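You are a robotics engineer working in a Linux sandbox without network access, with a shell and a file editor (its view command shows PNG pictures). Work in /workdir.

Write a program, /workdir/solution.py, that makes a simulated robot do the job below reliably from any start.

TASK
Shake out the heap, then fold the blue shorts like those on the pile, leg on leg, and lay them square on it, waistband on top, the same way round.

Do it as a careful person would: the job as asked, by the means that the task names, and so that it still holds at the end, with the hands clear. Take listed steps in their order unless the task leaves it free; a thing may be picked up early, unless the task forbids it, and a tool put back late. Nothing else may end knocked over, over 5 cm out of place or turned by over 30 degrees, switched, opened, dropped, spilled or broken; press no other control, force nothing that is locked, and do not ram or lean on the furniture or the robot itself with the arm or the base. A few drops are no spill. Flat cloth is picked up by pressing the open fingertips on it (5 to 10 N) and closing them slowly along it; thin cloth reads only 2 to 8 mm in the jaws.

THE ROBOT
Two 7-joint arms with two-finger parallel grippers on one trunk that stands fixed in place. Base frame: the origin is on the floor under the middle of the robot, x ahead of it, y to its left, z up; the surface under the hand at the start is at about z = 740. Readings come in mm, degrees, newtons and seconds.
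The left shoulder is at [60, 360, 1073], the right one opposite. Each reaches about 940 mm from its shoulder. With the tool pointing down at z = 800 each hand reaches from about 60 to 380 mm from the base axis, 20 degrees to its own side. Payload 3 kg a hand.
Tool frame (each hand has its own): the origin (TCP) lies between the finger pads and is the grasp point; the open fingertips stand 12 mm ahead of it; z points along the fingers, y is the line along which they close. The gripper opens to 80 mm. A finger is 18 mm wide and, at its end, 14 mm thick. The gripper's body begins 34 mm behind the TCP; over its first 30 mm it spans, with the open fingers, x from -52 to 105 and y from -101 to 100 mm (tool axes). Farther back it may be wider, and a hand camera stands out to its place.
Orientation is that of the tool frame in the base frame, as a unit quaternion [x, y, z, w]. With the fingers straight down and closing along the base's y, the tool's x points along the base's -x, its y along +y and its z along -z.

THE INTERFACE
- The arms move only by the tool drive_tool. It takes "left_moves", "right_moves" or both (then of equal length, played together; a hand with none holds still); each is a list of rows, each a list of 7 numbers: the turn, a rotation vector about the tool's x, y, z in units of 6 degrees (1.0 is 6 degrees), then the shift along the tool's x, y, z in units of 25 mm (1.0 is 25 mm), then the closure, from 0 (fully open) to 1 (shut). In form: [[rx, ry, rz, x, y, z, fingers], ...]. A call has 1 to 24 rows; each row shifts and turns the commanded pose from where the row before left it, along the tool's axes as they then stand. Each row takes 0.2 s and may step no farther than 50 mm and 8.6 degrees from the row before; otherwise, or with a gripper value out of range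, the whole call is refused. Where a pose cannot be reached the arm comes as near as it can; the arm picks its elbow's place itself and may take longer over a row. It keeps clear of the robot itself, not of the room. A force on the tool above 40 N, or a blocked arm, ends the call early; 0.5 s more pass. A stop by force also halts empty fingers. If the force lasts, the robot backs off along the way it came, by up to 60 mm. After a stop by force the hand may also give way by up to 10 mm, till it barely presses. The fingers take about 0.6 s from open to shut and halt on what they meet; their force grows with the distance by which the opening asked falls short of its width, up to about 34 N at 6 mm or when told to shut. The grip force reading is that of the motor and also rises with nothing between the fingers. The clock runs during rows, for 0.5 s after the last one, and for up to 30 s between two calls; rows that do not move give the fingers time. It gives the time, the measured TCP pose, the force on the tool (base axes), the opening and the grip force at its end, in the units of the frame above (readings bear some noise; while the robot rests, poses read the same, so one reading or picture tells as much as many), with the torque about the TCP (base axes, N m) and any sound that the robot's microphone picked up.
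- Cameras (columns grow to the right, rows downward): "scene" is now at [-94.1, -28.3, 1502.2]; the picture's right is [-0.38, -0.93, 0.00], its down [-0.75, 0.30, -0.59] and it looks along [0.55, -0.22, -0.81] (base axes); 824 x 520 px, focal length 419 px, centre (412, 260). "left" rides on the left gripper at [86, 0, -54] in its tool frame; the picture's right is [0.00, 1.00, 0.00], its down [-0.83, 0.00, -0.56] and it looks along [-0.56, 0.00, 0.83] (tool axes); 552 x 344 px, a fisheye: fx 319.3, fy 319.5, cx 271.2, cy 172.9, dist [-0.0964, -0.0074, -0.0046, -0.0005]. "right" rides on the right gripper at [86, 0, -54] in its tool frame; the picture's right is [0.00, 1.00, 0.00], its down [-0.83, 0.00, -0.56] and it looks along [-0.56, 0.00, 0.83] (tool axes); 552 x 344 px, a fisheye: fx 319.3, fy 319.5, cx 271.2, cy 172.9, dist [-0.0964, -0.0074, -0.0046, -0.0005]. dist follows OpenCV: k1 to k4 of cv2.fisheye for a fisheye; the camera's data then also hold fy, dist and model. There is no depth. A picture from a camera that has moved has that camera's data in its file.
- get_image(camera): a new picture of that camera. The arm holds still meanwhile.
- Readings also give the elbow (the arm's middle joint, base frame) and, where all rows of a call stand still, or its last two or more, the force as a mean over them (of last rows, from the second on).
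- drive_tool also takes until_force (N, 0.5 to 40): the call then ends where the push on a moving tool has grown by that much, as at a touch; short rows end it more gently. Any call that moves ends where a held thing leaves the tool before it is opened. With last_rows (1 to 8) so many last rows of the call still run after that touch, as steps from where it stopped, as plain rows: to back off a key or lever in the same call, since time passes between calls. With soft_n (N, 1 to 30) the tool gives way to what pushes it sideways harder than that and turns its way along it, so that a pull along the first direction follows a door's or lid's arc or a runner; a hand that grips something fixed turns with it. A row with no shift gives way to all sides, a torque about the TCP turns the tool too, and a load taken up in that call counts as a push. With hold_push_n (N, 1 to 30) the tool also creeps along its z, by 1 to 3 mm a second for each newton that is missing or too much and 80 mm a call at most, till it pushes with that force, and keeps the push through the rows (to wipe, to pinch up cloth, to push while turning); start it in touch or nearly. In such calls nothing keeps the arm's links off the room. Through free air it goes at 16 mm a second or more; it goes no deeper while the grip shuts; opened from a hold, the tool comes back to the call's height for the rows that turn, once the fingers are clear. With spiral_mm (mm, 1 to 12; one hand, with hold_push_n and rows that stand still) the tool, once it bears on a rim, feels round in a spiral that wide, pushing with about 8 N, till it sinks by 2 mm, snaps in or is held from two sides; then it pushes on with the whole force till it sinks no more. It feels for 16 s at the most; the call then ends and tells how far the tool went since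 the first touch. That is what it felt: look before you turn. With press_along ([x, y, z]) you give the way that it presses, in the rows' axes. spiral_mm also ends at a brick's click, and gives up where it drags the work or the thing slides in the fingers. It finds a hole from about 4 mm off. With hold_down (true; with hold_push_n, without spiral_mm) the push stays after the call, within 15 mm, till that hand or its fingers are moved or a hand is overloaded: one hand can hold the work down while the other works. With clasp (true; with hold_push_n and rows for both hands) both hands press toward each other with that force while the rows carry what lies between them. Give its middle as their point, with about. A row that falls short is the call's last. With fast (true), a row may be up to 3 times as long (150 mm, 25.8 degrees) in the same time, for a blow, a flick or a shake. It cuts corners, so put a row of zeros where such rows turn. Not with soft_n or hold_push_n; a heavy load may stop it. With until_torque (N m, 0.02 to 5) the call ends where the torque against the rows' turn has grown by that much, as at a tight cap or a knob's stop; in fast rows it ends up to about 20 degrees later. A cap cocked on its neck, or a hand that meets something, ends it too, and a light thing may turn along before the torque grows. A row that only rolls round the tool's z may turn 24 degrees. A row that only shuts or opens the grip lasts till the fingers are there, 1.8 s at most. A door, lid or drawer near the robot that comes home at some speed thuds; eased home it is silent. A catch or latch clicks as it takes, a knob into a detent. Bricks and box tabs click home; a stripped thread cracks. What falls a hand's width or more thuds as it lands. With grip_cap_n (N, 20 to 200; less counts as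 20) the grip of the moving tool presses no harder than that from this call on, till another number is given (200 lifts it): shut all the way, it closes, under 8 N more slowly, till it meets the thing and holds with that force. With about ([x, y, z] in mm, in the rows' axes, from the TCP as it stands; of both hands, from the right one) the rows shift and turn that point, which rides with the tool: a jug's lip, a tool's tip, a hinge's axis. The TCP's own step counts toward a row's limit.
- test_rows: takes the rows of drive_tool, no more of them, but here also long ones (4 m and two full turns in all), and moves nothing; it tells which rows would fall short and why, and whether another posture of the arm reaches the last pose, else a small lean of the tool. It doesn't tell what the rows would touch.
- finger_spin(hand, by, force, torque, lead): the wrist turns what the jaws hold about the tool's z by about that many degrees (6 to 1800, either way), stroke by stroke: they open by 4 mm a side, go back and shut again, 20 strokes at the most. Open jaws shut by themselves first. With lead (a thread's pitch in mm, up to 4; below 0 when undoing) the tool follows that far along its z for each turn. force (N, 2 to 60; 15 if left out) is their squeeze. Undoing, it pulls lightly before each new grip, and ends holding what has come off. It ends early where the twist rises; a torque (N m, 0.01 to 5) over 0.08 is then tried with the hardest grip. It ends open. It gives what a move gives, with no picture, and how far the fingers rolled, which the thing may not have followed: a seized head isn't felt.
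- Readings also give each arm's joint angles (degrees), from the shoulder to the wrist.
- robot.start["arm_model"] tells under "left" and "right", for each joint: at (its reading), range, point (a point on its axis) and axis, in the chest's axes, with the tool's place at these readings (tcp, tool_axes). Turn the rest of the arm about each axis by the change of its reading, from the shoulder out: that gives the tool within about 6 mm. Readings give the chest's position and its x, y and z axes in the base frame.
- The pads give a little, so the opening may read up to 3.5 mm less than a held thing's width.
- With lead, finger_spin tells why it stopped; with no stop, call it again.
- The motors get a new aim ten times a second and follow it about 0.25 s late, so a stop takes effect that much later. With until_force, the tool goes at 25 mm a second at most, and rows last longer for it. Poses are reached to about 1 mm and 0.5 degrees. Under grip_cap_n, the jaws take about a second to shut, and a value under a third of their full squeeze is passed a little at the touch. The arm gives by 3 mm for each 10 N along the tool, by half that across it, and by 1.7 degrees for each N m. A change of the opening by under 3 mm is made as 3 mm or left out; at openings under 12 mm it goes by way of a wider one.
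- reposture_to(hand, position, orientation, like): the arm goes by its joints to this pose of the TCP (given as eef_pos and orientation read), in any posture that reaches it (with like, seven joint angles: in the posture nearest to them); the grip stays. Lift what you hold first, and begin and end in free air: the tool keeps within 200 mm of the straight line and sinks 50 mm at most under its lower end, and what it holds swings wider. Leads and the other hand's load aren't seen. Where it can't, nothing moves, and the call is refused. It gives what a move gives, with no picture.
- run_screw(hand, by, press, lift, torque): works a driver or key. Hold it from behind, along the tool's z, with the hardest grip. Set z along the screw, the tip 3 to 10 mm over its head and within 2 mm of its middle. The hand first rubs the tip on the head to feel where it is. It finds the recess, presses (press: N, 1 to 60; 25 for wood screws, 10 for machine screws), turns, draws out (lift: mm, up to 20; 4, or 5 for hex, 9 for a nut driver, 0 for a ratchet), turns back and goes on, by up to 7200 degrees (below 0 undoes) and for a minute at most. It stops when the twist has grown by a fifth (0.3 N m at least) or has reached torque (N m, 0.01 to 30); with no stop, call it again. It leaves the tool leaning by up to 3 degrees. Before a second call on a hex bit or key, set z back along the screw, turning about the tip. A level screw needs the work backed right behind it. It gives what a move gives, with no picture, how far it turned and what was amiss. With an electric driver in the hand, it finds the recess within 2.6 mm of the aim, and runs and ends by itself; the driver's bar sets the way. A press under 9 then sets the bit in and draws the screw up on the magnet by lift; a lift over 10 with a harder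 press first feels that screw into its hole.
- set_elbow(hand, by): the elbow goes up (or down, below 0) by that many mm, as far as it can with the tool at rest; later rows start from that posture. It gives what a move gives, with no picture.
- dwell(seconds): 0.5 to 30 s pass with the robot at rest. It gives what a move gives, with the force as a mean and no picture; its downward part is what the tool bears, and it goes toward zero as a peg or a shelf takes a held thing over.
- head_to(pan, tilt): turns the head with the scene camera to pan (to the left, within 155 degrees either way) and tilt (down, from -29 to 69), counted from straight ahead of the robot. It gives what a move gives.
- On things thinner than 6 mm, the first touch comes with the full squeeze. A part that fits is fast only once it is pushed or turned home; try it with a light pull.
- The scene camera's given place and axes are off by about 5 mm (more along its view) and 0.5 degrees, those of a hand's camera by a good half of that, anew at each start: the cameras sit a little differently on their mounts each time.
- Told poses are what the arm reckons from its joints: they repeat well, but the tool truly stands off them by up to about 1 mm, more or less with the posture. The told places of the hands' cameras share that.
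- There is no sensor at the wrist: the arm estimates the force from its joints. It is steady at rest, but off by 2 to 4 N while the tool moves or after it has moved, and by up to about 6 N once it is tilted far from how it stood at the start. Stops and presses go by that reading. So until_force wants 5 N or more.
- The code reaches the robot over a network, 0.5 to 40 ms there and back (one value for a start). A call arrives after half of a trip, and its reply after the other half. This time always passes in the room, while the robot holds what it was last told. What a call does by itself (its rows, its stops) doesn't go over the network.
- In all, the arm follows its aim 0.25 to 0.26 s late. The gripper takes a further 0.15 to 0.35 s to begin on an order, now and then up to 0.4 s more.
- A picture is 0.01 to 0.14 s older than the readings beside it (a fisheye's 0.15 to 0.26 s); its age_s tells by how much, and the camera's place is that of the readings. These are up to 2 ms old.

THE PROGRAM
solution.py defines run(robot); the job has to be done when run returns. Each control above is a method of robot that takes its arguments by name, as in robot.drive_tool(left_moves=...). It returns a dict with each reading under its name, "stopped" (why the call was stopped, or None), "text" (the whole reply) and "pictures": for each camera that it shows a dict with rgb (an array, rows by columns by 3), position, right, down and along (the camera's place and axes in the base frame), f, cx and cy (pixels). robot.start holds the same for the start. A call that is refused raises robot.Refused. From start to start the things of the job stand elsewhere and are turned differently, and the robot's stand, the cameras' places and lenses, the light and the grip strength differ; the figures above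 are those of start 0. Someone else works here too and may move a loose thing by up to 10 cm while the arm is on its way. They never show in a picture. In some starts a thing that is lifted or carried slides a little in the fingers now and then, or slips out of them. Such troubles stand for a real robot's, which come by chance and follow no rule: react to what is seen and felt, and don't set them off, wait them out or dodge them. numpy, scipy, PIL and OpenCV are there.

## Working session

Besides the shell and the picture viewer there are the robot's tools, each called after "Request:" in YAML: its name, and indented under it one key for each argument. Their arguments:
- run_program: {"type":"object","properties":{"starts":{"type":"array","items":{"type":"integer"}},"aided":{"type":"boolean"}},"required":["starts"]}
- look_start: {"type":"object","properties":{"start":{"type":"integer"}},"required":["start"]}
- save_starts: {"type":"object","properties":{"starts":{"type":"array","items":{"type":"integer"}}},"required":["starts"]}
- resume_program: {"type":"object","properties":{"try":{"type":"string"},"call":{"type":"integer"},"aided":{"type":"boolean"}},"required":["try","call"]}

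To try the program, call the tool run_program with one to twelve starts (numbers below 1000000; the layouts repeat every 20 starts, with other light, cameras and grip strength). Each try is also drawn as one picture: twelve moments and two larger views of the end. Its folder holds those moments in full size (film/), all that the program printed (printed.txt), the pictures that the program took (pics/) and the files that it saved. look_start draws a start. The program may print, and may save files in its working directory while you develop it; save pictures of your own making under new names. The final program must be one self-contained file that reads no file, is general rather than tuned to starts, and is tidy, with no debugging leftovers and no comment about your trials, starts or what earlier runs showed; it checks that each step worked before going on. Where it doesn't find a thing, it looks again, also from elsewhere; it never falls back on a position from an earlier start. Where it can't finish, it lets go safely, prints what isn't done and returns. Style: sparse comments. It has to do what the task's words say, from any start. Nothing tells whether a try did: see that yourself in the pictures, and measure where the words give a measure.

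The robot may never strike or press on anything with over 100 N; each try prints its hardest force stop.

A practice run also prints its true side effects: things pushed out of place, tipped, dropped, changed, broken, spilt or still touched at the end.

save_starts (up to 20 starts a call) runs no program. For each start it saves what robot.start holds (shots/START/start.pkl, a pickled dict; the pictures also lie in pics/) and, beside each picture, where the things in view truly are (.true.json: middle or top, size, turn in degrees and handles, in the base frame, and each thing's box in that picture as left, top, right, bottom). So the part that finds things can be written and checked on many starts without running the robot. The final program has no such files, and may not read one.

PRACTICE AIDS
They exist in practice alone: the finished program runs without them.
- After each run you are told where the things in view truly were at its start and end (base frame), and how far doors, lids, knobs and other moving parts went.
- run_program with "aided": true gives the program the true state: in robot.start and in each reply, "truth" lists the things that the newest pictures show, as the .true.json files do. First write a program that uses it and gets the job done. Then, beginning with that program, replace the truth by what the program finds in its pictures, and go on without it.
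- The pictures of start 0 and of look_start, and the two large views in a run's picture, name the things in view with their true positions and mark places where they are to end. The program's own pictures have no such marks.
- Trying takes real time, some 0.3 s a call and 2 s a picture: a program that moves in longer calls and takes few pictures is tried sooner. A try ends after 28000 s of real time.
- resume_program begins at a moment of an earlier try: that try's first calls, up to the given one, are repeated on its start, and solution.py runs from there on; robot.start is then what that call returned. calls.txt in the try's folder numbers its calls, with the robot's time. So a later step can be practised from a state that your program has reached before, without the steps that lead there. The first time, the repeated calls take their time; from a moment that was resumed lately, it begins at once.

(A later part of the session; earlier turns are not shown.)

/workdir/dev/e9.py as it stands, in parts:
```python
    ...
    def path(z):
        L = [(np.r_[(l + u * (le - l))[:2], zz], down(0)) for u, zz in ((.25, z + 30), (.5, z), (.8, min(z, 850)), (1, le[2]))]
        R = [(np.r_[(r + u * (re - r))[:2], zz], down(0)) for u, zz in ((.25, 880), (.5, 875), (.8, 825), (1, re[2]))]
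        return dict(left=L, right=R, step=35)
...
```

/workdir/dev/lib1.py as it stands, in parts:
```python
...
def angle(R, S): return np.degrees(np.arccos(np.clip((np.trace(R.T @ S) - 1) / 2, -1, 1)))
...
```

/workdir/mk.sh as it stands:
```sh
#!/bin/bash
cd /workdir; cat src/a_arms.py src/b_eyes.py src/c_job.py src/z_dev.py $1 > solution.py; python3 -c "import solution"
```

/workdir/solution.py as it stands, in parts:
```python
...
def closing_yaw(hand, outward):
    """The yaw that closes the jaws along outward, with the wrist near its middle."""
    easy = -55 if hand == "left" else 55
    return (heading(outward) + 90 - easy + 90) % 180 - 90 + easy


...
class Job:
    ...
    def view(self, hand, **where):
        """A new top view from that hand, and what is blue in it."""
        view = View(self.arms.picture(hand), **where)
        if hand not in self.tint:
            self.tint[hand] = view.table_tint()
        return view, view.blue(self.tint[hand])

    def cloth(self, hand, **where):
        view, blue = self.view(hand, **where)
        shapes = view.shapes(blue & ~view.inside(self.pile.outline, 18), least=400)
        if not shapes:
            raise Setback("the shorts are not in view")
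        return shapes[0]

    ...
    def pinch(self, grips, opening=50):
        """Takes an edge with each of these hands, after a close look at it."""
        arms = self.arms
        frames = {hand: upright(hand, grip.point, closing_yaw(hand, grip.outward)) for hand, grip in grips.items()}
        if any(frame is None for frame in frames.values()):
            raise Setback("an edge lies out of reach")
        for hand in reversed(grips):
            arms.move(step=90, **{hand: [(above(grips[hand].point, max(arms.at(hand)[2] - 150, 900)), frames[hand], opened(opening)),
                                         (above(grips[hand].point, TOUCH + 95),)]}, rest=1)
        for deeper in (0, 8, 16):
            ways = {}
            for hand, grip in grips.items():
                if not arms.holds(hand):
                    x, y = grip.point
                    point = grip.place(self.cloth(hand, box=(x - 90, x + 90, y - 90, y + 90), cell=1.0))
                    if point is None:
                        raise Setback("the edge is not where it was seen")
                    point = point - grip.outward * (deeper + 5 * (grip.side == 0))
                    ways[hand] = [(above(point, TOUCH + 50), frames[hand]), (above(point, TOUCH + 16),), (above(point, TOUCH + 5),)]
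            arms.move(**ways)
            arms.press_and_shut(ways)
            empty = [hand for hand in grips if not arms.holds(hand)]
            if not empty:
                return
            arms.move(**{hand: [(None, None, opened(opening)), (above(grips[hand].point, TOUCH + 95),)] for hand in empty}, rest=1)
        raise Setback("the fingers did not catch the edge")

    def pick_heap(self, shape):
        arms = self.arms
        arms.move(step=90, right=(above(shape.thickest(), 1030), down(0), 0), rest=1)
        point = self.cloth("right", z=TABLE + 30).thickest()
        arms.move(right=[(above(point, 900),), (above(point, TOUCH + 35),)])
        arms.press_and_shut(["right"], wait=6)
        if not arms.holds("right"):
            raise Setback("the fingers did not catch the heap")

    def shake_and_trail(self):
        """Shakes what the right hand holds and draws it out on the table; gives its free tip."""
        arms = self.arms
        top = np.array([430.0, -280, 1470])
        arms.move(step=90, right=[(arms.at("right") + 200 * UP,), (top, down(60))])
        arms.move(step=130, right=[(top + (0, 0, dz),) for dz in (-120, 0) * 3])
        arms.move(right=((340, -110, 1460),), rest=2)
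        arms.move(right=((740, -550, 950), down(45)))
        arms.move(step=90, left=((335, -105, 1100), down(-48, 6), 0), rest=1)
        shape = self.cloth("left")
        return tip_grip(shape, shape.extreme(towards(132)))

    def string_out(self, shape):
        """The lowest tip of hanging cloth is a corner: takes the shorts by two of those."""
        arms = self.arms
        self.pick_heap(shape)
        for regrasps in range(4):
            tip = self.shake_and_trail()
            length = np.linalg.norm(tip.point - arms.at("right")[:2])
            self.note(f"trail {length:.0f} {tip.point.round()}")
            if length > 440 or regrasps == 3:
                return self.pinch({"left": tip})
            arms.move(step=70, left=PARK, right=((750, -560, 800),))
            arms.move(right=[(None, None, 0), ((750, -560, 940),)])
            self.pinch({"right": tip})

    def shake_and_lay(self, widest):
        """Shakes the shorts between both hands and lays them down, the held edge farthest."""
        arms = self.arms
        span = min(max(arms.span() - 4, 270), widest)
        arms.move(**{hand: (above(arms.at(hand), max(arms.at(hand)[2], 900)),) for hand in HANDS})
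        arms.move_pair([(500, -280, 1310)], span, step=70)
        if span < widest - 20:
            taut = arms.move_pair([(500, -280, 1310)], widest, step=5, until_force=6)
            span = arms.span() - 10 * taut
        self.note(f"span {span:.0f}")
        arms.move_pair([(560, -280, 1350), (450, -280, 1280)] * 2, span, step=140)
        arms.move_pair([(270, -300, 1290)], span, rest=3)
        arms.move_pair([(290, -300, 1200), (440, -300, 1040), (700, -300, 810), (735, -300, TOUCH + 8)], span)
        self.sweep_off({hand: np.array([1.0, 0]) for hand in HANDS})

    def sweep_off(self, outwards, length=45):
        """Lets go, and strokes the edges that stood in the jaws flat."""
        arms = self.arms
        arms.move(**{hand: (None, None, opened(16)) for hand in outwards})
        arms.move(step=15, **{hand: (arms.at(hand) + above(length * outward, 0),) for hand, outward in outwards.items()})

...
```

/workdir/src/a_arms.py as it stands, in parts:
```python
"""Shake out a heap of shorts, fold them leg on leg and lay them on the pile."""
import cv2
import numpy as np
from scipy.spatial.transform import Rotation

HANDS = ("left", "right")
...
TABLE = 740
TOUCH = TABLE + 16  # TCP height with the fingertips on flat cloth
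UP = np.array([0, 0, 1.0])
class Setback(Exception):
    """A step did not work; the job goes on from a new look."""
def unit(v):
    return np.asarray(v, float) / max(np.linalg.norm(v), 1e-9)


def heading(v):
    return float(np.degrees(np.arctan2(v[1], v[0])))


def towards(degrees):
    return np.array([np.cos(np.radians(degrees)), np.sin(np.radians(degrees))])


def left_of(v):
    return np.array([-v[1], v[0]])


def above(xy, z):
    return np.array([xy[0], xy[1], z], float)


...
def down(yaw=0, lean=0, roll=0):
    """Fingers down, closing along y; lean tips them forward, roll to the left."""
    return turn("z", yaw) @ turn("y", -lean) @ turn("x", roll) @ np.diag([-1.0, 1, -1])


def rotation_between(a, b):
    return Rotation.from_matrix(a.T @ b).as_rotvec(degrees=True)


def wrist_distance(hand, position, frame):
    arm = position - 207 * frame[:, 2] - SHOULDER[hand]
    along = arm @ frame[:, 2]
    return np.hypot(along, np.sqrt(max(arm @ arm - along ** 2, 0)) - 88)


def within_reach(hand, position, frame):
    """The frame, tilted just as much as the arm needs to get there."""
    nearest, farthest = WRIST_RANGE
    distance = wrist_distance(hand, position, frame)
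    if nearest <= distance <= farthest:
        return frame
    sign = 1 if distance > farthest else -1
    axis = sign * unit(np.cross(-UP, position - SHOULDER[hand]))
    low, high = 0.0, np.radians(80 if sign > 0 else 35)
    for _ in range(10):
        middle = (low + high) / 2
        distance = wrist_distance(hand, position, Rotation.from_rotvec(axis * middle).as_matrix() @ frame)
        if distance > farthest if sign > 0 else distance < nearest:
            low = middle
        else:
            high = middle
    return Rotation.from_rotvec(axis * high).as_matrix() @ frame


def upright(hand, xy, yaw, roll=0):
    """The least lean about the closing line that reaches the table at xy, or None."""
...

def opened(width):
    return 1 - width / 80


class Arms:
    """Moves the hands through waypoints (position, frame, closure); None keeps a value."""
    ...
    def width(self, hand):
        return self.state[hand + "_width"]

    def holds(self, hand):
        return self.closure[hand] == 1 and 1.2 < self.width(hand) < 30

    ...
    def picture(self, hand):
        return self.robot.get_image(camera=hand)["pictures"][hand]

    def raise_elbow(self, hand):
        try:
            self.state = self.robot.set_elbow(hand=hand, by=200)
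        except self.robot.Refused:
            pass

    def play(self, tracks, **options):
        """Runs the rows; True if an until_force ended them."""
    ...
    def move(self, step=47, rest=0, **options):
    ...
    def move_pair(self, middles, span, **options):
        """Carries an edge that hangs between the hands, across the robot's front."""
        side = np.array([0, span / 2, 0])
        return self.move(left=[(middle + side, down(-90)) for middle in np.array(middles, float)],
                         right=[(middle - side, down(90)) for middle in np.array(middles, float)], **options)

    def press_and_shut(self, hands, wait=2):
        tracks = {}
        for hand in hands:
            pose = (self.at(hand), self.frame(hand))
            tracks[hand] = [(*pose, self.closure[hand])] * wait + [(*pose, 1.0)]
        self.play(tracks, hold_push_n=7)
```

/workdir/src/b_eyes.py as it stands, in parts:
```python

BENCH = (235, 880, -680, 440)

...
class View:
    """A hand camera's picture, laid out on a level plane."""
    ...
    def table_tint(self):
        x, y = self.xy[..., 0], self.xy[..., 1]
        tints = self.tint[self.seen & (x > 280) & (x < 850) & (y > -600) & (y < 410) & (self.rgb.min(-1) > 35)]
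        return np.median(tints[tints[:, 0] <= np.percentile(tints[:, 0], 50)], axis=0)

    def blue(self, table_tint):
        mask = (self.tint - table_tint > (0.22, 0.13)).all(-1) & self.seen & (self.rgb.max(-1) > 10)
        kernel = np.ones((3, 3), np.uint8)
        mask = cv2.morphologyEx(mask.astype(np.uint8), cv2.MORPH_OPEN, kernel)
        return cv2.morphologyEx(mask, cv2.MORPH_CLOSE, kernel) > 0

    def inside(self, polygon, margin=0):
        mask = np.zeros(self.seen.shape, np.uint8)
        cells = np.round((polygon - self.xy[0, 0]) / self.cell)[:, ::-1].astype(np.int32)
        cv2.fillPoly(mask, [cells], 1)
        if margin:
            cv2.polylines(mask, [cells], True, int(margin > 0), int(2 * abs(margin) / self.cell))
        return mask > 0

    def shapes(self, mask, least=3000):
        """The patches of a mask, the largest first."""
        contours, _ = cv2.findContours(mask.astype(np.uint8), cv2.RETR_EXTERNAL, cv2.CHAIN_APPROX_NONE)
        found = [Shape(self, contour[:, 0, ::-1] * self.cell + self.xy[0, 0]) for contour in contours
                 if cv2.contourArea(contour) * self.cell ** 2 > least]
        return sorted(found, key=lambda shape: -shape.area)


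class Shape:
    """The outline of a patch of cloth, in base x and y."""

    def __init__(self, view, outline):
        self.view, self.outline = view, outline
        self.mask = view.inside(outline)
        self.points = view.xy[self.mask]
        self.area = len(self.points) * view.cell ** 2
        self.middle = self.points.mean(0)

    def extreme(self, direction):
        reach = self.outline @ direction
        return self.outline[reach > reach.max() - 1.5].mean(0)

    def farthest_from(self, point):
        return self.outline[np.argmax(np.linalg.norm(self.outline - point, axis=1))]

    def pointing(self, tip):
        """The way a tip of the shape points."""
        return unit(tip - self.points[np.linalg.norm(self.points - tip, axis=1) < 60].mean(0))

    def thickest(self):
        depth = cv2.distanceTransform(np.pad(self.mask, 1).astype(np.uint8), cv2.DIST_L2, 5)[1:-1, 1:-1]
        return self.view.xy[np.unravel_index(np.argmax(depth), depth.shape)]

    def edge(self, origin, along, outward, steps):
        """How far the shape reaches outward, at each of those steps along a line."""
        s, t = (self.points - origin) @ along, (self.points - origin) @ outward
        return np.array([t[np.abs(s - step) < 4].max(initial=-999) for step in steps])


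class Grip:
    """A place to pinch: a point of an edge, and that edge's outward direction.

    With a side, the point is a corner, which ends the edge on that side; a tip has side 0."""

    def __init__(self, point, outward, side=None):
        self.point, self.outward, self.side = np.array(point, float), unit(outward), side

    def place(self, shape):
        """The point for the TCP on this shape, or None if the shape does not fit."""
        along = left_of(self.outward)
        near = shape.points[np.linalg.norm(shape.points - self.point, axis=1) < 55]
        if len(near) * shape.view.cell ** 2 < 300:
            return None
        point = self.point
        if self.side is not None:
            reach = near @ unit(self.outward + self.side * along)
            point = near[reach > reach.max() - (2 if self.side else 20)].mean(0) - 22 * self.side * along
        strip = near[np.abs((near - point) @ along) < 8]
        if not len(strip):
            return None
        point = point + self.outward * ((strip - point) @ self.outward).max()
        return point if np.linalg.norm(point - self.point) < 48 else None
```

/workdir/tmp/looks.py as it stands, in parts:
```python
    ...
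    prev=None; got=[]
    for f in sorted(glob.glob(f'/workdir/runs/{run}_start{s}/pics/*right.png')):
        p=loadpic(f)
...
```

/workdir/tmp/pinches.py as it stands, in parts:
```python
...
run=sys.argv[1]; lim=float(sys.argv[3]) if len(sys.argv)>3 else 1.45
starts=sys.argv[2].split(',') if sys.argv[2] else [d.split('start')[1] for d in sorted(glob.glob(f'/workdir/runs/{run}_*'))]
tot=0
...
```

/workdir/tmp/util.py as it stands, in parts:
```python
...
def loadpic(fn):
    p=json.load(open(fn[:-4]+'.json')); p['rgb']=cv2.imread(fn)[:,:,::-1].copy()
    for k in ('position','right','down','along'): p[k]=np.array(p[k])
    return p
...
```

```bash
cd /workdir; python3 - <<'EOF'
s=open('src/b_eyes.py').read()
a=s.index('class Shape:'); b=s.index('class Grip:')
new='''class Shape:
    """A patch of cloth in base x and y; its outline runs anticlockwise in steps of STEP."""

    STEP = 2.0

    def __init__(self, view, contour):
        self.view, self.mask = view, view.inside(contour)
        self.points = view.xy[self.mask]
        self.area = len(self.points) * view.cell ** 2
        self.middle = self.points.mean(0)
        if cv2.contourArea(contour.astype(np.float32), oriented=True) < 0:
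            contour = contour[::-1]
        ring = gaussian_filter1d(contour, 3 / view.cell, axis=0, mode="wrap")
        ring = np.vstack([ring, ring[:1]])
        run = np.r_[0, np.cumsum(np.linalg.norm(np.diff(ring, axis=0), axis=1))]
        steps = np.arange(0, run[-1], self.STEP)
        self.outline = np.stack([np.interp(steps, run, ring[:, axis]) for axis in (0, 1)], -1)

    def rim(self, index):
        return self.outline[index % len(self.outline)]

    def extreme(self, direction, where=slice(None)):
        points = self.outline[where]
        reach = points @ unit(direction)
        return points[reach > reach.max() - 1.5].mean(0)

    def farthest_from(self, point):
        return self.outline[np.argmax(np.linalg.norm(self.outline - point, axis=1))]

    def pointing(self, tip):
        """The way a tip of the shape points."""
        return unit(tip - self.points[np.linalg.norm(self.points - tip, axis=1) < 60].mean(0))

    def thickest(self):
        depth = cv2.distanceTransform(np.pad(self.mask, 1).astype(np.uint8), cv2.DIST_L2, 5)[1:-1, 1:-1]
        return self.view.xy[np.unravel_index(np.argmax(depth), depth.shape)]

    def corners(self):
        """Outline index -> degrees turned, for each convex corner."""
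        ring = self.outline @ (1, 1j)
        turned = np.angle((np.roll(ring, -14) - ring) / (ring - np.roll(ring, 14)), deg=True)
        peaks = (turned > 35) & (turned == maximum_filter1d(turned, 21, mode="wrap"))
        return {index: turned[index] for index in np.flatnonzero(peaks)}

    def straight_side(self, facing, spread=25):
        """Outward normal of the longest straight side that faces about that heading."""
        normals = towards(facing + np.arange(-spread, spread, 0.5)).T
        reach = self.outline @ normals.T
        gaps = np.percentile(reach, 97, axis=0) - reach
        return normals[np.argmax(np.exp(-(gaps / 4) ** 2).sum(0))]

    def reach(self, origin, along, outward, steps):
        """How far the shape reaches outward, at each of those steps along a line."""
        s, t = (self.points - origin) @ along, (self.points - origin) @ outward
        return np.array([t[np.abs(s - step) < 3].max(initial=-999) for step in steps])


'''
s=s[:a]+new+s[b:]
s+='''

def find_waistband(shape, facing):
    """Grips for both ends of a waist-long side that faces that way, in outline order; or None."""
    corners, found = shape.corners(), []
    for first, last in permutations(corners, 2):
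        length = (last - first) % len(shape.outline) * shape.STEP
        chord = shape.rim(last) - shape.rim(first)
        if 270 < length < 425 and np.linalg.norm(chord) > 0.88 * length and -left_of(unit(chord)) @ facing > 0.75:
            found.append((min(corners[first], 90) + min(corners[last], 90) - abs(length - WAIST) / 2, first, last))
    if not found:
        return None
    _, first, last = max(found)
    return (Grip(shape.rim(first), left_of(shape.rim(first + 5) - shape.rim(first + 35)), -1),
            Grip(shape.rim(last), left_of(shape.rim(last - 35) - shape.rim(last - 5)), 1))


def find_open_shorts(shape):
    """Landmarks of shorts that lie open and flat with the waistband farthest, or None."""
    band = find_waistband(shape, towards(0))
    if band is None:
        return None
    waist = {-1: band[0].point, 1: band[1].point}
    left, middle = unit(waist[1] - waist[-1]), (waist[1] + waist[-1]) / 2
    legward = left_of(left)
    s, t = (shape.outline - middle) @ legward, (shape.outline - middle) @ left
    between = (s > 150) & (np.abs(t) < 60)
    if not between.any():
        return None
    crotch = shape.extreme(-legward, between)
    sizes = [np.linalg.norm(waist[1] - waist[-1]), (crotch - middle) @ legward, (crotch - middle) @ left, shape.area / 1000]
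    hem = {}
    for side in (1, -1):
        leg = side * (shape.outline - crotch) @ left > 0
        hem[side] = shape.extreme(legward + 0.9 * side * left, leg)
        inner = shape.extreme(legward - 0.7 * side * left, leg)
        sizes += [np.linalg.norm(a - b) for a, b in ((hem[side], waist[side]), (hem[side], crotch), (hem[side], inner), (inner, crotch))]
    return {"waist": waist, "hem": hem, "left": left, "sizes": np.array(sizes)}
'''
s=s.replace("BENCH = (235, 880, -680, 440)","BENCH = (225, 880, -690, 440)\nWAIST = 380")
open('src/b_eyes.py','w').write(s)
s=open('src/a_arms.py').read()
s=s.replace("import cv2\nimport numpy as np\n","from itertools import permutations\n\nimport cv2\nimport numpy as np\nfrom scipy.ndimage import gaussian_filter1d, maximum_filter1d\n")
open('src/a_arms.py','w').write(s)
EOF
./mk.sh; cd tmp; cat > marks.py <<'EOF'
import sys,glob; sys.path.insert(0,'/workdir')
import solution as S
from util import *
np.set_printoptions(linewidth=200,suppress=True)
def looks(pat):
    for d in sorted(glob.glob('/workdir/runs/'+pat)):
        prev=None
        for f in sorted(glob.glob(d+'/pics/*right.png')):
            p=loadpic(f)
            if p['position'][2]>1200 and p['position'][0]<300 and '/000' not in f:
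                v=S.View(p); m=v.blue(v.table_tint()); sh=[s for s in v.shapes(m) if s.middle[1]<0]
                if not sh: continue
                if prev is not None and (prev^sh[0].mask).sum()<900: continue
                prev=sh[0].mask
                yield d.split('/')[-1].replace('_start','s')+' '+f[-13:-10],p,sh[0]
if __name__=='__main__':
  for pat in sys.argv[1:]:
    for l,p,sh in looks(pat):
        if sh.area<90000: continue
        o=S.find_open_shorts(sh); w=S.find_waistband(sh,S.towards(180))
        print(l,int(sh.area/1000),o and o['sizes'].round().astype(int),'near',w and [(g.point.round(),round(S.heading(g.outward))) for g in w])
EOF
python3 marks.py '009*' '014*' | sed 's/array//g'
```

```text
009s1 056 205 [367 280  -2 205 441 293 200 169 456 326 200 177] near None
009s1 064 207 [344 293  -4 207 444 344 244 150 451 341 238 139] near None
014s0 052 168 None near [(([ 302., -161.]), -168), (([ 337., -495.]), 180)]
014s0 072 196 [329 269  -9 196 446 322 223 132 444 286 176 141] near None
014s1 085 130 None near None
014s1 109 181 None near [(([414., -13.]), 162), (([ 280., -360.]), 157)]
014s10 051 145 None near [(([ 345., -110.]), -162), (([ 361., -412.]), 177)]
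014s10 071 191 [298 278  -2 191 445 281 154 187 476 327 222 186] near None
014s10 079 190 [296 278  -2 190 442 280 155 184 476 326 223 185] near None
014s10 088 191 [300 279   0 191 443 280 154 185 476 327 224 185] near None
014s13 055 159 None near [(([ 384., -159.]), -171), (([ 396., -469.]), -177)]
014s13 077 133 [394 150   9 134 286 255 155 184 312 273 185 161] near None
014s13 120 169 None near [(([ 314., -143.]), -175), (([ 346., -485.]), -170)]
014s13 139 184 [327 277  -4 184 402 271 149 189 448 292 168 168] near None
014s14 050 178 None near [(([364., -55.]), 166), (([ 317., -425.]), 180)]
014s14 053 179 None near [(([367., -54.]), 166), (([ 319., -426.]), -180)]
014s18 051 165 None near [(([384., -88.]), 176), (([ 371., -459.]), 179)]
014s18 071 217 [345 271  -3 217 461 342 248 181 481 335 239 191] near None
014s2 050 158 None near [(([ 315., -193.]), -167), (([ 423., -553.]), -161)]
014s2 070 223 [341 277   3 223 470 347 244 187 487 336 231 193] near None
014s3 050 161 None near [(([ 304., -183.]), -175), (([ 424., -534.]), -137)]
014s3 069 135 None near None
014s3 077 134 None near None
014s4 060 140 None near None
014s4 084 143 None near [(([ 323., -117.]), -178), (([ 385., -489.]), -163)]
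014s4 104 192 [357 238 -26 192 446 325 216 186 383 235 152 155] near None
014s5 051 140 None near None
014s5 071 144 None near [(([360., -84.]), 175), (([ 373., -493.]), -169)]
014s5 090 193 [393 219 -10 193 398 328 219 183 392 324 221 183] near None
014s7 051 174 None near [(([ 362., -101.]), 179), (([ 351., -471.]), 179)]
014s7 071 217 [338 278   3 218 463 324 219 177 489 328 226 188] near [(([325., -16.]), 135), (([ 290., -264.]), -172)]
014s8 056 154 [405 195  55 154 424 308 219 148 214 197 238 146] near None
014s8 075 162 None near [(([ 324., -149.]), -174), (([ 405., -499.]), -145)]
014s8 099 130 None near [(([412., -92.]), -178), (([ 381., -453.]), -160)]
```

```bash
cd /workdir; python3 - <<'EOF'
s=open('src/a_arms.py').read()
a=s.index('    def press_and_shut')
s=s[:a]+'''    def press_and_shut(self, hands):
        """Presses the open fingertips on the cloth and closes them slowly along it."""
        for _ in range(4):
            self.play({hand: [(self.at(hand), self.frame(hand), self.closure[hand])] * 3 for hand in hands},
                      hold_push_n=8)
            if all(self.state[hand + "_ft_force"][2] > 5 for hand in hands):
                break
        self.play({hand: [(self.at(hand), self.frame(hand), closure)
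                          for closure in np.linspace(self.closure[hand], 1, 6)[1:]] for hand in hands}, hold_push_n=8)
'''
s=s.replace("np.radians(80 if sign > 0 else 35)","np.radians(50 if sign > 0 else 35)")
s=s.replace('''def opened(width):''','''def reachable(hand, position, frame):
    tilted = within_reach(hand, position, frame)
    return np.linalg.norm(rotation_between(frame, tilted)) < 24


def opened(width):''')
s=s.replace("1.2 < self.width(hand) < 30","1 < self.width(hand) < 30")
open('src/a_arms.py','w').write(s)

s=open('src/b_eyes.py').read()
a=s.index('class Grip:'); b=s.index('def find_waistband')
s=s[:a]+'''class Grip:
    """A place to pinch: a point of an edge, and that edge's outward direction.

    With side 1 or -1 the point is the corner that ends the edge on its left or right; with side 0 it is a tip.
    The TCP goes depth inside the edge."""

    def __init__(self, point, outward, side=None, depth=0, opening=50, roll=0):
        self.point, self.outward, self.side = np.array(point, float), unit(outward), side
        self.depth, self.opening, self.roll = depth, opening, roll

    def place(self, shape):
        """The point of this shape's edge to take, or None if the shape does not fit."""
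        along = left_of(self.outward)
        near = shape.points[np.linalg.norm(shape.points - self.point, axis=1) < 55]
        if len(near) * shape.view.cell ** 2 < 300:
            return None
        point = self.point
        if self.side is not None:
            reach = near @ unit(self.outward + self.side * along)
            point = near[reach > reach.max() - (2 if self.side else 20)].mean(0) - 22 * self.side * along
        strip = near[np.abs((near - point) @ along) < 8]
        if not len(strip):
            return None
        point = point + self.outward * ((strip - point) @ self.outward).max()
        return point if np.linalg.norm(point - self.point) < 48 else None


def tip_grip(shape, tip):
    return Grip(tip, shape.pointing(tip), 0, depth=8, opening=54)


'''+s[b:]
s=s.replace('''    return {"waist": waist, "hem": hem, "left": left, "sizes": np.array(sizes)}
''','''    least = (335, 255, -25, 198, *(435, 310, 200, 130) * 2)
    most = (400, 305, 25, 250, *(495, 370, 275, 215) * 2)
    return {"waist": waist, "hem": hem, "left": left, "sizes": np.array(sizes),
            "flat": np.all(np.less(least, sizes) & np.less(sizes, most))}


class Frame:
    """The upright box of folded cloth, squared to its straight left side."""

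    def __init__(self, shape, left):
        self.shape, self.left, self.far = shape, left, -left_of(left)
        s, t = shape.outline @ self.far, shape.outline @ left
        side = np.median(t[t > t.max() - 12])
        near, far = (np.median(s[ends]) for ends in (s < s.min() + 14, s > s.max() - 14))
        self.corner = near * self.far + side * left
        self.depth, self.width = far - near, side - t.min()

    def at(self, ahead, across):
        """The point that far beyond the near edge and in from the left side."""
        return self.corner + ahead * self.far - across * self.left

    def widths(self, aheads):
        return self.shape.reach(self.corner, self.far, -self.left, aheads)


def find_doubled_shorts(shape):
    """The frame of shorts that lie leg on leg, waistband farthest and fold to the left; or None."""
    frame = Frame(shape, shape.straight_side(90))
    sizes = [frame.depth, shape.area / 1000, *frame.widths(frame.depth - np.array([25, 150, 245, 400]))]
    frame.sizes = np.array(sizes)
    least, most = (435, 100, 170, 225, 250, 285), (490, 130, 220, 280, 300, 335)
    frame.ok = np.all(np.less(least, sizes) & np.less(sizes, most))
    return frame
'''
)
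open('src/b_eyes.py','w').write(s)
EOF
cat > src/c_job.py <<'EOF'


LOOK = ((320, -300, 1250), down(0, -2), 0)
PARK = ((390, 230, 1130), down(0, -4), 0)
PILE_TOP = TABLE + 32


def closing_yaw(hand, outward):
    """The yaw that closes the jaws along outward, with the wrist near its middle."""
    easy = -55 if hand == "left" else 55
    return (heading(outward) - easy + 180) % 180 - 90 + easy


class Job:
    def __init__(self, robot):
        self.arms = Arms(robot)
        self.tint = {}
        self.pile = None

    def view(self, hand, **where):
        """A new top view from that hand, and what is blue in it."""
        view = View(self.arms.picture(hand), **where)
        if hand not in self.tint:
            self.tint[hand] = view.table_tint()
        return view, view.blue(self.tint[hand])

    def cloth(self, hand, around=None, **where):
        if around is not None:
            where.update(box=(around[0] - 100, around[0] + 100, around[1] - 100, around[1] + 100), cell=1.0)
        view, blue = self.view(hand, **where)
        shapes = view.shapes(blue & ~view.inside(self.pile.shape.outline, 18), least=400)
        if not shapes:
            raise Setback("the shorts are not in view")
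        return shapes[0]

    def stand_back(self):
        arms = self.arms
        lift = {hand: above(arms.at(hand), max(arms.at(hand)[2], 880)) for hand in HANDS}
        arms.move(step=90, rest=1, left=[(lift["left"],), PARK], right=[(lift["right"],), (lift["right"] + 60 * UP,), LOOK])

    def find_pile(self):
        view, blue = self.view("left", z=PILE_TOP - 2, cell=1.5)
        shape = max(view.shapes(blue), key=lambda shape: shape.middle[1])
        self.pile = Frame(shape, unit(shape.straight_side(90) - left_of(shape.straight_side(180))))
        self.note(f"pile {self.pile.corner.round()} {heading(self.pile.far):.1f} {self.pile.depth:.0f} {self.pile.width:.0f}")

    def pinch(self, grips):
        """Takes an edge with each of these hands, after a close look at it."""
        arms = self.arms
        frames = {hand: upright(hand, grip.point, closing_yaw(hand, grip.outward), grip.roll) for hand, grip in grips.items()}
        if any(frame is None for frame in frames.values()):
            raise Setback("an edge lies out of reach")
        hover = {hand: (above(grip.point, TOUCH + 95), frames[hand], opened(grip.opening)) for hand, grip in grips.items()}
        for hand in sorted(grips, reverse=True):
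            arms.move(step=90, rest=1, **{hand: [(hover[hand][0] + 70 * UP, *hover[hand][1:]), hover[hand]]})
            if len(grips) > 1:
                arms.raise_elbow(hand)
        for deeper in (0, 8, 16):
            ways = {}
            for hand, grip in grips.items():
                if not arms.holds(hand):
                    point = grip.place(self.cloth(hand, around=grip.point))
                    if point is None:
                        raise Setback("the edge is not where it was seen")
                    point = point - grip.outward * (grip.depth + deeper)
                    ways[hand] = [(above(point, TOUCH + 50), frames[hand]), (above(point, TOUCH + 14),), (above(point, TOUCH + 3),)]
            arms.move(**ways)
            arms.press_and_shut(ways)
            empty = [hand for hand in grips if not arms.holds(hand)]
            if not empty:
                return
            arms.move(rest=1, **{hand: [(None, None, hover[hand][2]), hover[hand]] for hand in empty})
        raise Setback("the fingers did not catch the edge")

    def sweep_off(self, outwards, length=60):
        """Lets go, and strokes the edges that stood in the jaws flat."""
        arms = self.arms
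        arms.move(**{hand: (None, None, opened(16)) for hand in outwards})
        ways = {}
        for hand, outward in outwards.items():
            ends = [arms.at(hand) + above(stroke * outward, -2) for stroke in range(0, length + 1, 5)]
            ways[hand] = ([end for end in ends if reachable(hand, end, down())] or ends[:1])[-1],
        arms.move(step=12, **ways)

    def pick_heap(self, shape):
        arms = self.arms
        arms.move(step=90, right=(above(shape.thickest(), 1030), down(0), 0), rest=1)
        point = self.cloth("right", z=TABLE + 30).thickest()
        arms.move(right=[(above(point, 900),), (above(point, TOUCH + 50),)])
        arms.move(right=(above(point, TOUCH + 3),), step=5, until_force=6)
        arms.press_and_shut(["right"])
        if not arms.holds("right"):
            raise Setback("the fingers did not catch the heap")

    def shake_and_trail(self):
        """Shakes what the right hand holds and draws it out on the table; gives its free tip."""
        arms = self.arms
        top = np.array([430.0, -280, 1470])
        arms.move(step=90, right=[(arms.at("right") + 200 * UP,), (top, down(60))])
        arms.move(step=130, right=[(top + dz * UP,) for dz in (-120, 0) * 3])
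        arms.move(right=((360, -100, 1460),), rest=2)
        arms.move(right=((760, -550, 950), down(45)))
        arms.move(step=90, left=((335, -105, 1100), down(-48, 6), 0), rest=1)
        shape = self.cloth("left")
        return tip_grip(shape, shape.extreme(towards(132)))

    def string_out(self, shape):
        """The lowest tip of hanging cloth is a corner: takes the shorts by two of those."""
        arms = self.arms
        self.pick_heap(shape)
        for regrasps in range(4):
            tip = self.shake_and_trail()
            length = np.linalg.norm(tip.point - arms.at("right")[:2])
            self.note(f"trail {length:.0f} {tip.point.round()}")
            if length > 440 or regrasps == 3:
                return self.pinch({"left": tip})
            arms.move(step=70, left=PARK, right=((740, -520, 800),))
            arms.move(right=[(None, None, 0), ((740, -520, 940),)])
            self.pinch({"right": tip})

    def shake_and_lay(self, widest, farthest):
        """Shakes the shorts between both hands, then draws them over the table's front edge and lays them down."""
        arms = self.arms
        span = float(np.clip(arms.span() - 4, 270, widest))
        arms.move(**{hand: (above(arms.at(hand), max(arms.at(hand)[2], 900)),) for hand in HANDS})
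        arms.move_pair([(500, -280, 1310)], span, step=70)
        if span < widest - 10:
            taut = arms.move_pair([(500, -280, 1310)], widest, step=max((widest - span) / 46, 2), until_force=6)
            span = arms.span() - 6 * taut
        self.note(f"span {span:.0f}")
        arms.move_pair([(560, -280, 1350), (450, -280, 1280)] * 2, span, step=140)
        arms.move_pair([(185, -290, 1300)], span, rest=1)
        arms.move_pair([(185, -290, 1110)], span, rest=1)
        self.note("front")
        arms.move_pair([(430, -290, 1010), (farthest - 40, -290, 815), (farthest, -290, TOUCH + 9)], span)
        self.sweep_off({hand: towards(0) for hand in HANDS}, 40)

    def fold_legs(self, marks):
        """Turns the left half over onto the right half, by the ends of its side seam."""
        arms = self.arms
        self.pinch({"left": Grip(marks["hem"][1], marks["left"], 1), "right": Grip(marks["waist"][1], marks["left"], -1)})
        near = 335
        far = near + np.sqrt(min(arms.span() + 5, 415) ** 2 - 130 ** 2)
        arms.move(step=35, left=[(arms.at("left") + 110 * UP,), ((near, 165, 900), down())],
                  right=[(arms.at("right") + (0, 15, 70),), ((far, 50, 840), down())])
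        self.note("dragged")
        arms.move(step=35, rest=1, left=[((near, 25, 900),), ((near, -110, 870),), ((near - 10, -325, 830),)],
                  right=[((far, -30, 880),), ((far, -110, 875),), ((far, -205, 815),)])
        corners = {}
        for hand, offset, direction in (("left", (-20, -95), (-1, -1)), ("right", (18, -90), (1, -0.7))):
            expected = arms.at(hand)[:2] + offset
            shape = self.cloth(hand, around=expected)
            clear = shape.outline[:, 1] < arms.at(hand)[1] - 40
            corners[hand] = shape.extreme(direction, clear) if clear.any() else None
            if corners[hand] is None or np.linalg.norm(corners[hand] - expected) > 75:
                raise Setback("the lower leg is not where it should be")
        self.note(f"lower {corners['left'].round()} {corners['right'].round()}")
        ahead = towards(heading(corners["right"] - corners["left"]) - 15)
        ends = {"left": corners["left"] + 26 * ahead, "right": corners["right"] - 22 * ahead}
        arms.move(step=25, **{hand: (above(end + 36 * left_of(ahead), TOUCH + 11),) for hand, end in ends.items()})
        self.note("folded")
        self.sweep_off({hand: -left_of(ahead) for hand in HANDS})

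    def put_on_pile(self, doubled):
        """Lifts the doubled shorts at the cross fold and draws them onto the pile, legs underneath."""
        arms = self.arms
        self.find_pile()
        pile = self.pile
        ahead = doubled.depth - (pile.depth - 22)
        self.pinch({"left": Grip(doubled.at(ahead, 0), doubled.left, depth=10, opening=44, roll=-4),
                    "right": Grip(doubled.at(ahead, doubled.widths([ahead])[0]), -doubled.left, depth=19, opening=58, roll=4)})
        span = max(arms.span() - 10, 218)

        def carry(corners, yaw):
            across = above(towards(yaw - 90), 0)
            arms.move(step=35, left=[(corner, down(yaw, 0, -8)) for corner in corners],
                      right=[(corner + span * across, down(yaw, 0, 8)) for corner in corners])

        carry([arms.at("left") + (0, 0, 120), arms.at("left") + (60, 0, 340)], heading(doubled.far))
        self.note("lifted")
        carry([above(pile.at(ahead, 15), PILE_TOP + height) for ahead, height in
               ((pile.depth + 70, 330), (pile.depth + 70, 260), (75, 60), (28, 32))], heading(pile.far))
        self.note("laid")
        self.sweep_off({"left": pile.left, "right": -pile.left}, 50)

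    def note(self, text):
        pass

    def let_go(self):
        arms = self.arms
        holding = [hand for hand in HANDS if arms.holds(hand)]
        if holding:
            arms.move(**{hand: (above(arms.at(hand), max(arms.at(hand)[2], 900)),) for hand in holding})
        if len(holding) == 2:
            arms.move_pair([(560, -300, 830)], arms.span())
        elif holding:
            arms.move(**{holding[0]: ((560, -200 if holding[0] == "left" else -400, 830),)})
        arms.move(left=(None, None, 0), right=(None, None, 0))

    def work(self):
        self.stand_back()
        self.find_pile()
        done = None
        for _ in range(7):
            try:
                shape = self.cloth("right")
                marks, doubled = find_open_shorts(shape), find_doubled_shorts(shape)
                band = find_waistband(shape, towards(180))
                self.note(f"look {done} {marks and marks['sizes'].round().astype(int)} {doubled.sizes.round().astype(int) if done == 'legs' else ''}")
                if doubled.ok:
                    self.put_on_pile(doubled)
                    self.stand_back()
                    self.view("left")
                    self.note("end")
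                    return
                elif done == "legs":
                    return
                elif marks and marks["flat"]:
                    self.fold_legs(marks)
                    done = "legs"
                elif done == "waist":
                    self.pinch({hand: tip_grip(shape, shape.extreme(towards(way))) for hand, way in zip(HANDS, (130, -130))})
                    self.shake_and_lay(540, 765)
                    done = "hems"
                elif done and band:
                    self.pinch(dict(zip(HANDS, band)))
                    self.shake_and_lay(375, 730)
                    done = "waist"
                elif done == "tips":
                    tip = shape.extreme(towards(180))
                    tips = sorted((tip, shape.farthest_from(tip)), key=lambda point: -point[1])
                    self.pinch({hand: tip_grip(shape, point) for hand, point in zip(HANDS, tips)})
                    self.shake_and_lay(540, 765)
                    done = "hems"
                else:
                    self.string_out(shape)
                    self.shake_and_lay(540, 765)
                    done = "tips"
            except Setback as setback:
                print(setback)
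                done = None
                self.let_go()
            self.stand_back()
        self.cloth("right")


def run(robot):
    Job(robot).work()
EOF
./mk.sh; cd tmp; cat > fake.py <<'EOF'
from marks import *
for l,p,sh in list(looks('012*'))+list(looks('011*')):
    d=S.find_doubled_shorts(sh); print(l,d.sizes.round(),d.ok,d.corner.round(),S.heading(d.far))
for s in (0,1,2,3,4,5,7,8,10,13,14,18):
    p=loadpic(sorted(glob.glob(f'/workdir/runs/014_start{s}/pics/*left.png'))[1])
    v=S.View(p,z=770,cell=1.5); sh=max(v.shapes(v.blue(v.table_tint())),key=lambda s:s.middle[1])
    a,b=sh.straight_side(90),sh.straight_side(180)
    f=S.Frame(sh,S.unit(a-S.left_of(b)))
    t=json.load(open(f'/workdir/shots/{s}/pics/000_scene.true.json'))['things']; t=max((x for x in t if 'yaw' in x),key=lambda x:x['centre'][2])
    u=S.towards(t['yaw']+90); d=f.corner-t['centre'][:2]
    print(s,round(S.heading(a)-180-t['yaw'],1),round((S.heading(b)-270-t['yaw']+180)%360-180,1),round(d@u),round(d@S.left_of(u)),round(f.depth),round(f.width),f.corner.round())
print(S.closing_yaw('left',S.towards(90)),S.closing_yaw('right',S.towards(-90)),S.closing_yaw('left',S.towards(180)),S.closing_yaw('right',S.towards(180)))
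EOF
python3 fake.py
```

```text
012s1 067 [476. 208. 442. 534. 588. 633.] False [322.  38.] -9.499999999999998
012s1 091 [462. 115. 193. 240. 273. 327.] True [ 280. -112.] -2.5000000000000004
011s1 088 [470. 109. 193. 224. 253. 283.] False [ 271. -105.] 1.9999999999999993
0 -1.0 -1.5 -138 152 260 295 [416. 380.]
1 -1.0 -1.5 -135 155 264 300 [336. 324.]
2 -0.5 -1.0 -138 155 263 298 [341. 324.]
3 0.0 -1.0 -139 155 263 299 [399. 389.]
4 0.0 -1.0 -138 156 267 303 [334. 329.]
5 -0.5 -0.5 -137 153 268 304 [347. 314.]
7 -0.5 -1.0 -132 157 268 305 [383. 393.]
8 -0.5 -1.0 -135 155 262 296 [425. 334.]
10 -1.0 -1.5 -137 155 265 301 [404. 378.]
13 -1.0 -1.5 -139 155 264 299 [435. 320.]
14 0.0 -0.5 -136 154 268 303 [394. 335.]
18 0.0 0.0 -145 151 261 296 [437. 316.]
0.0 0.0 -90.0 90.0
```

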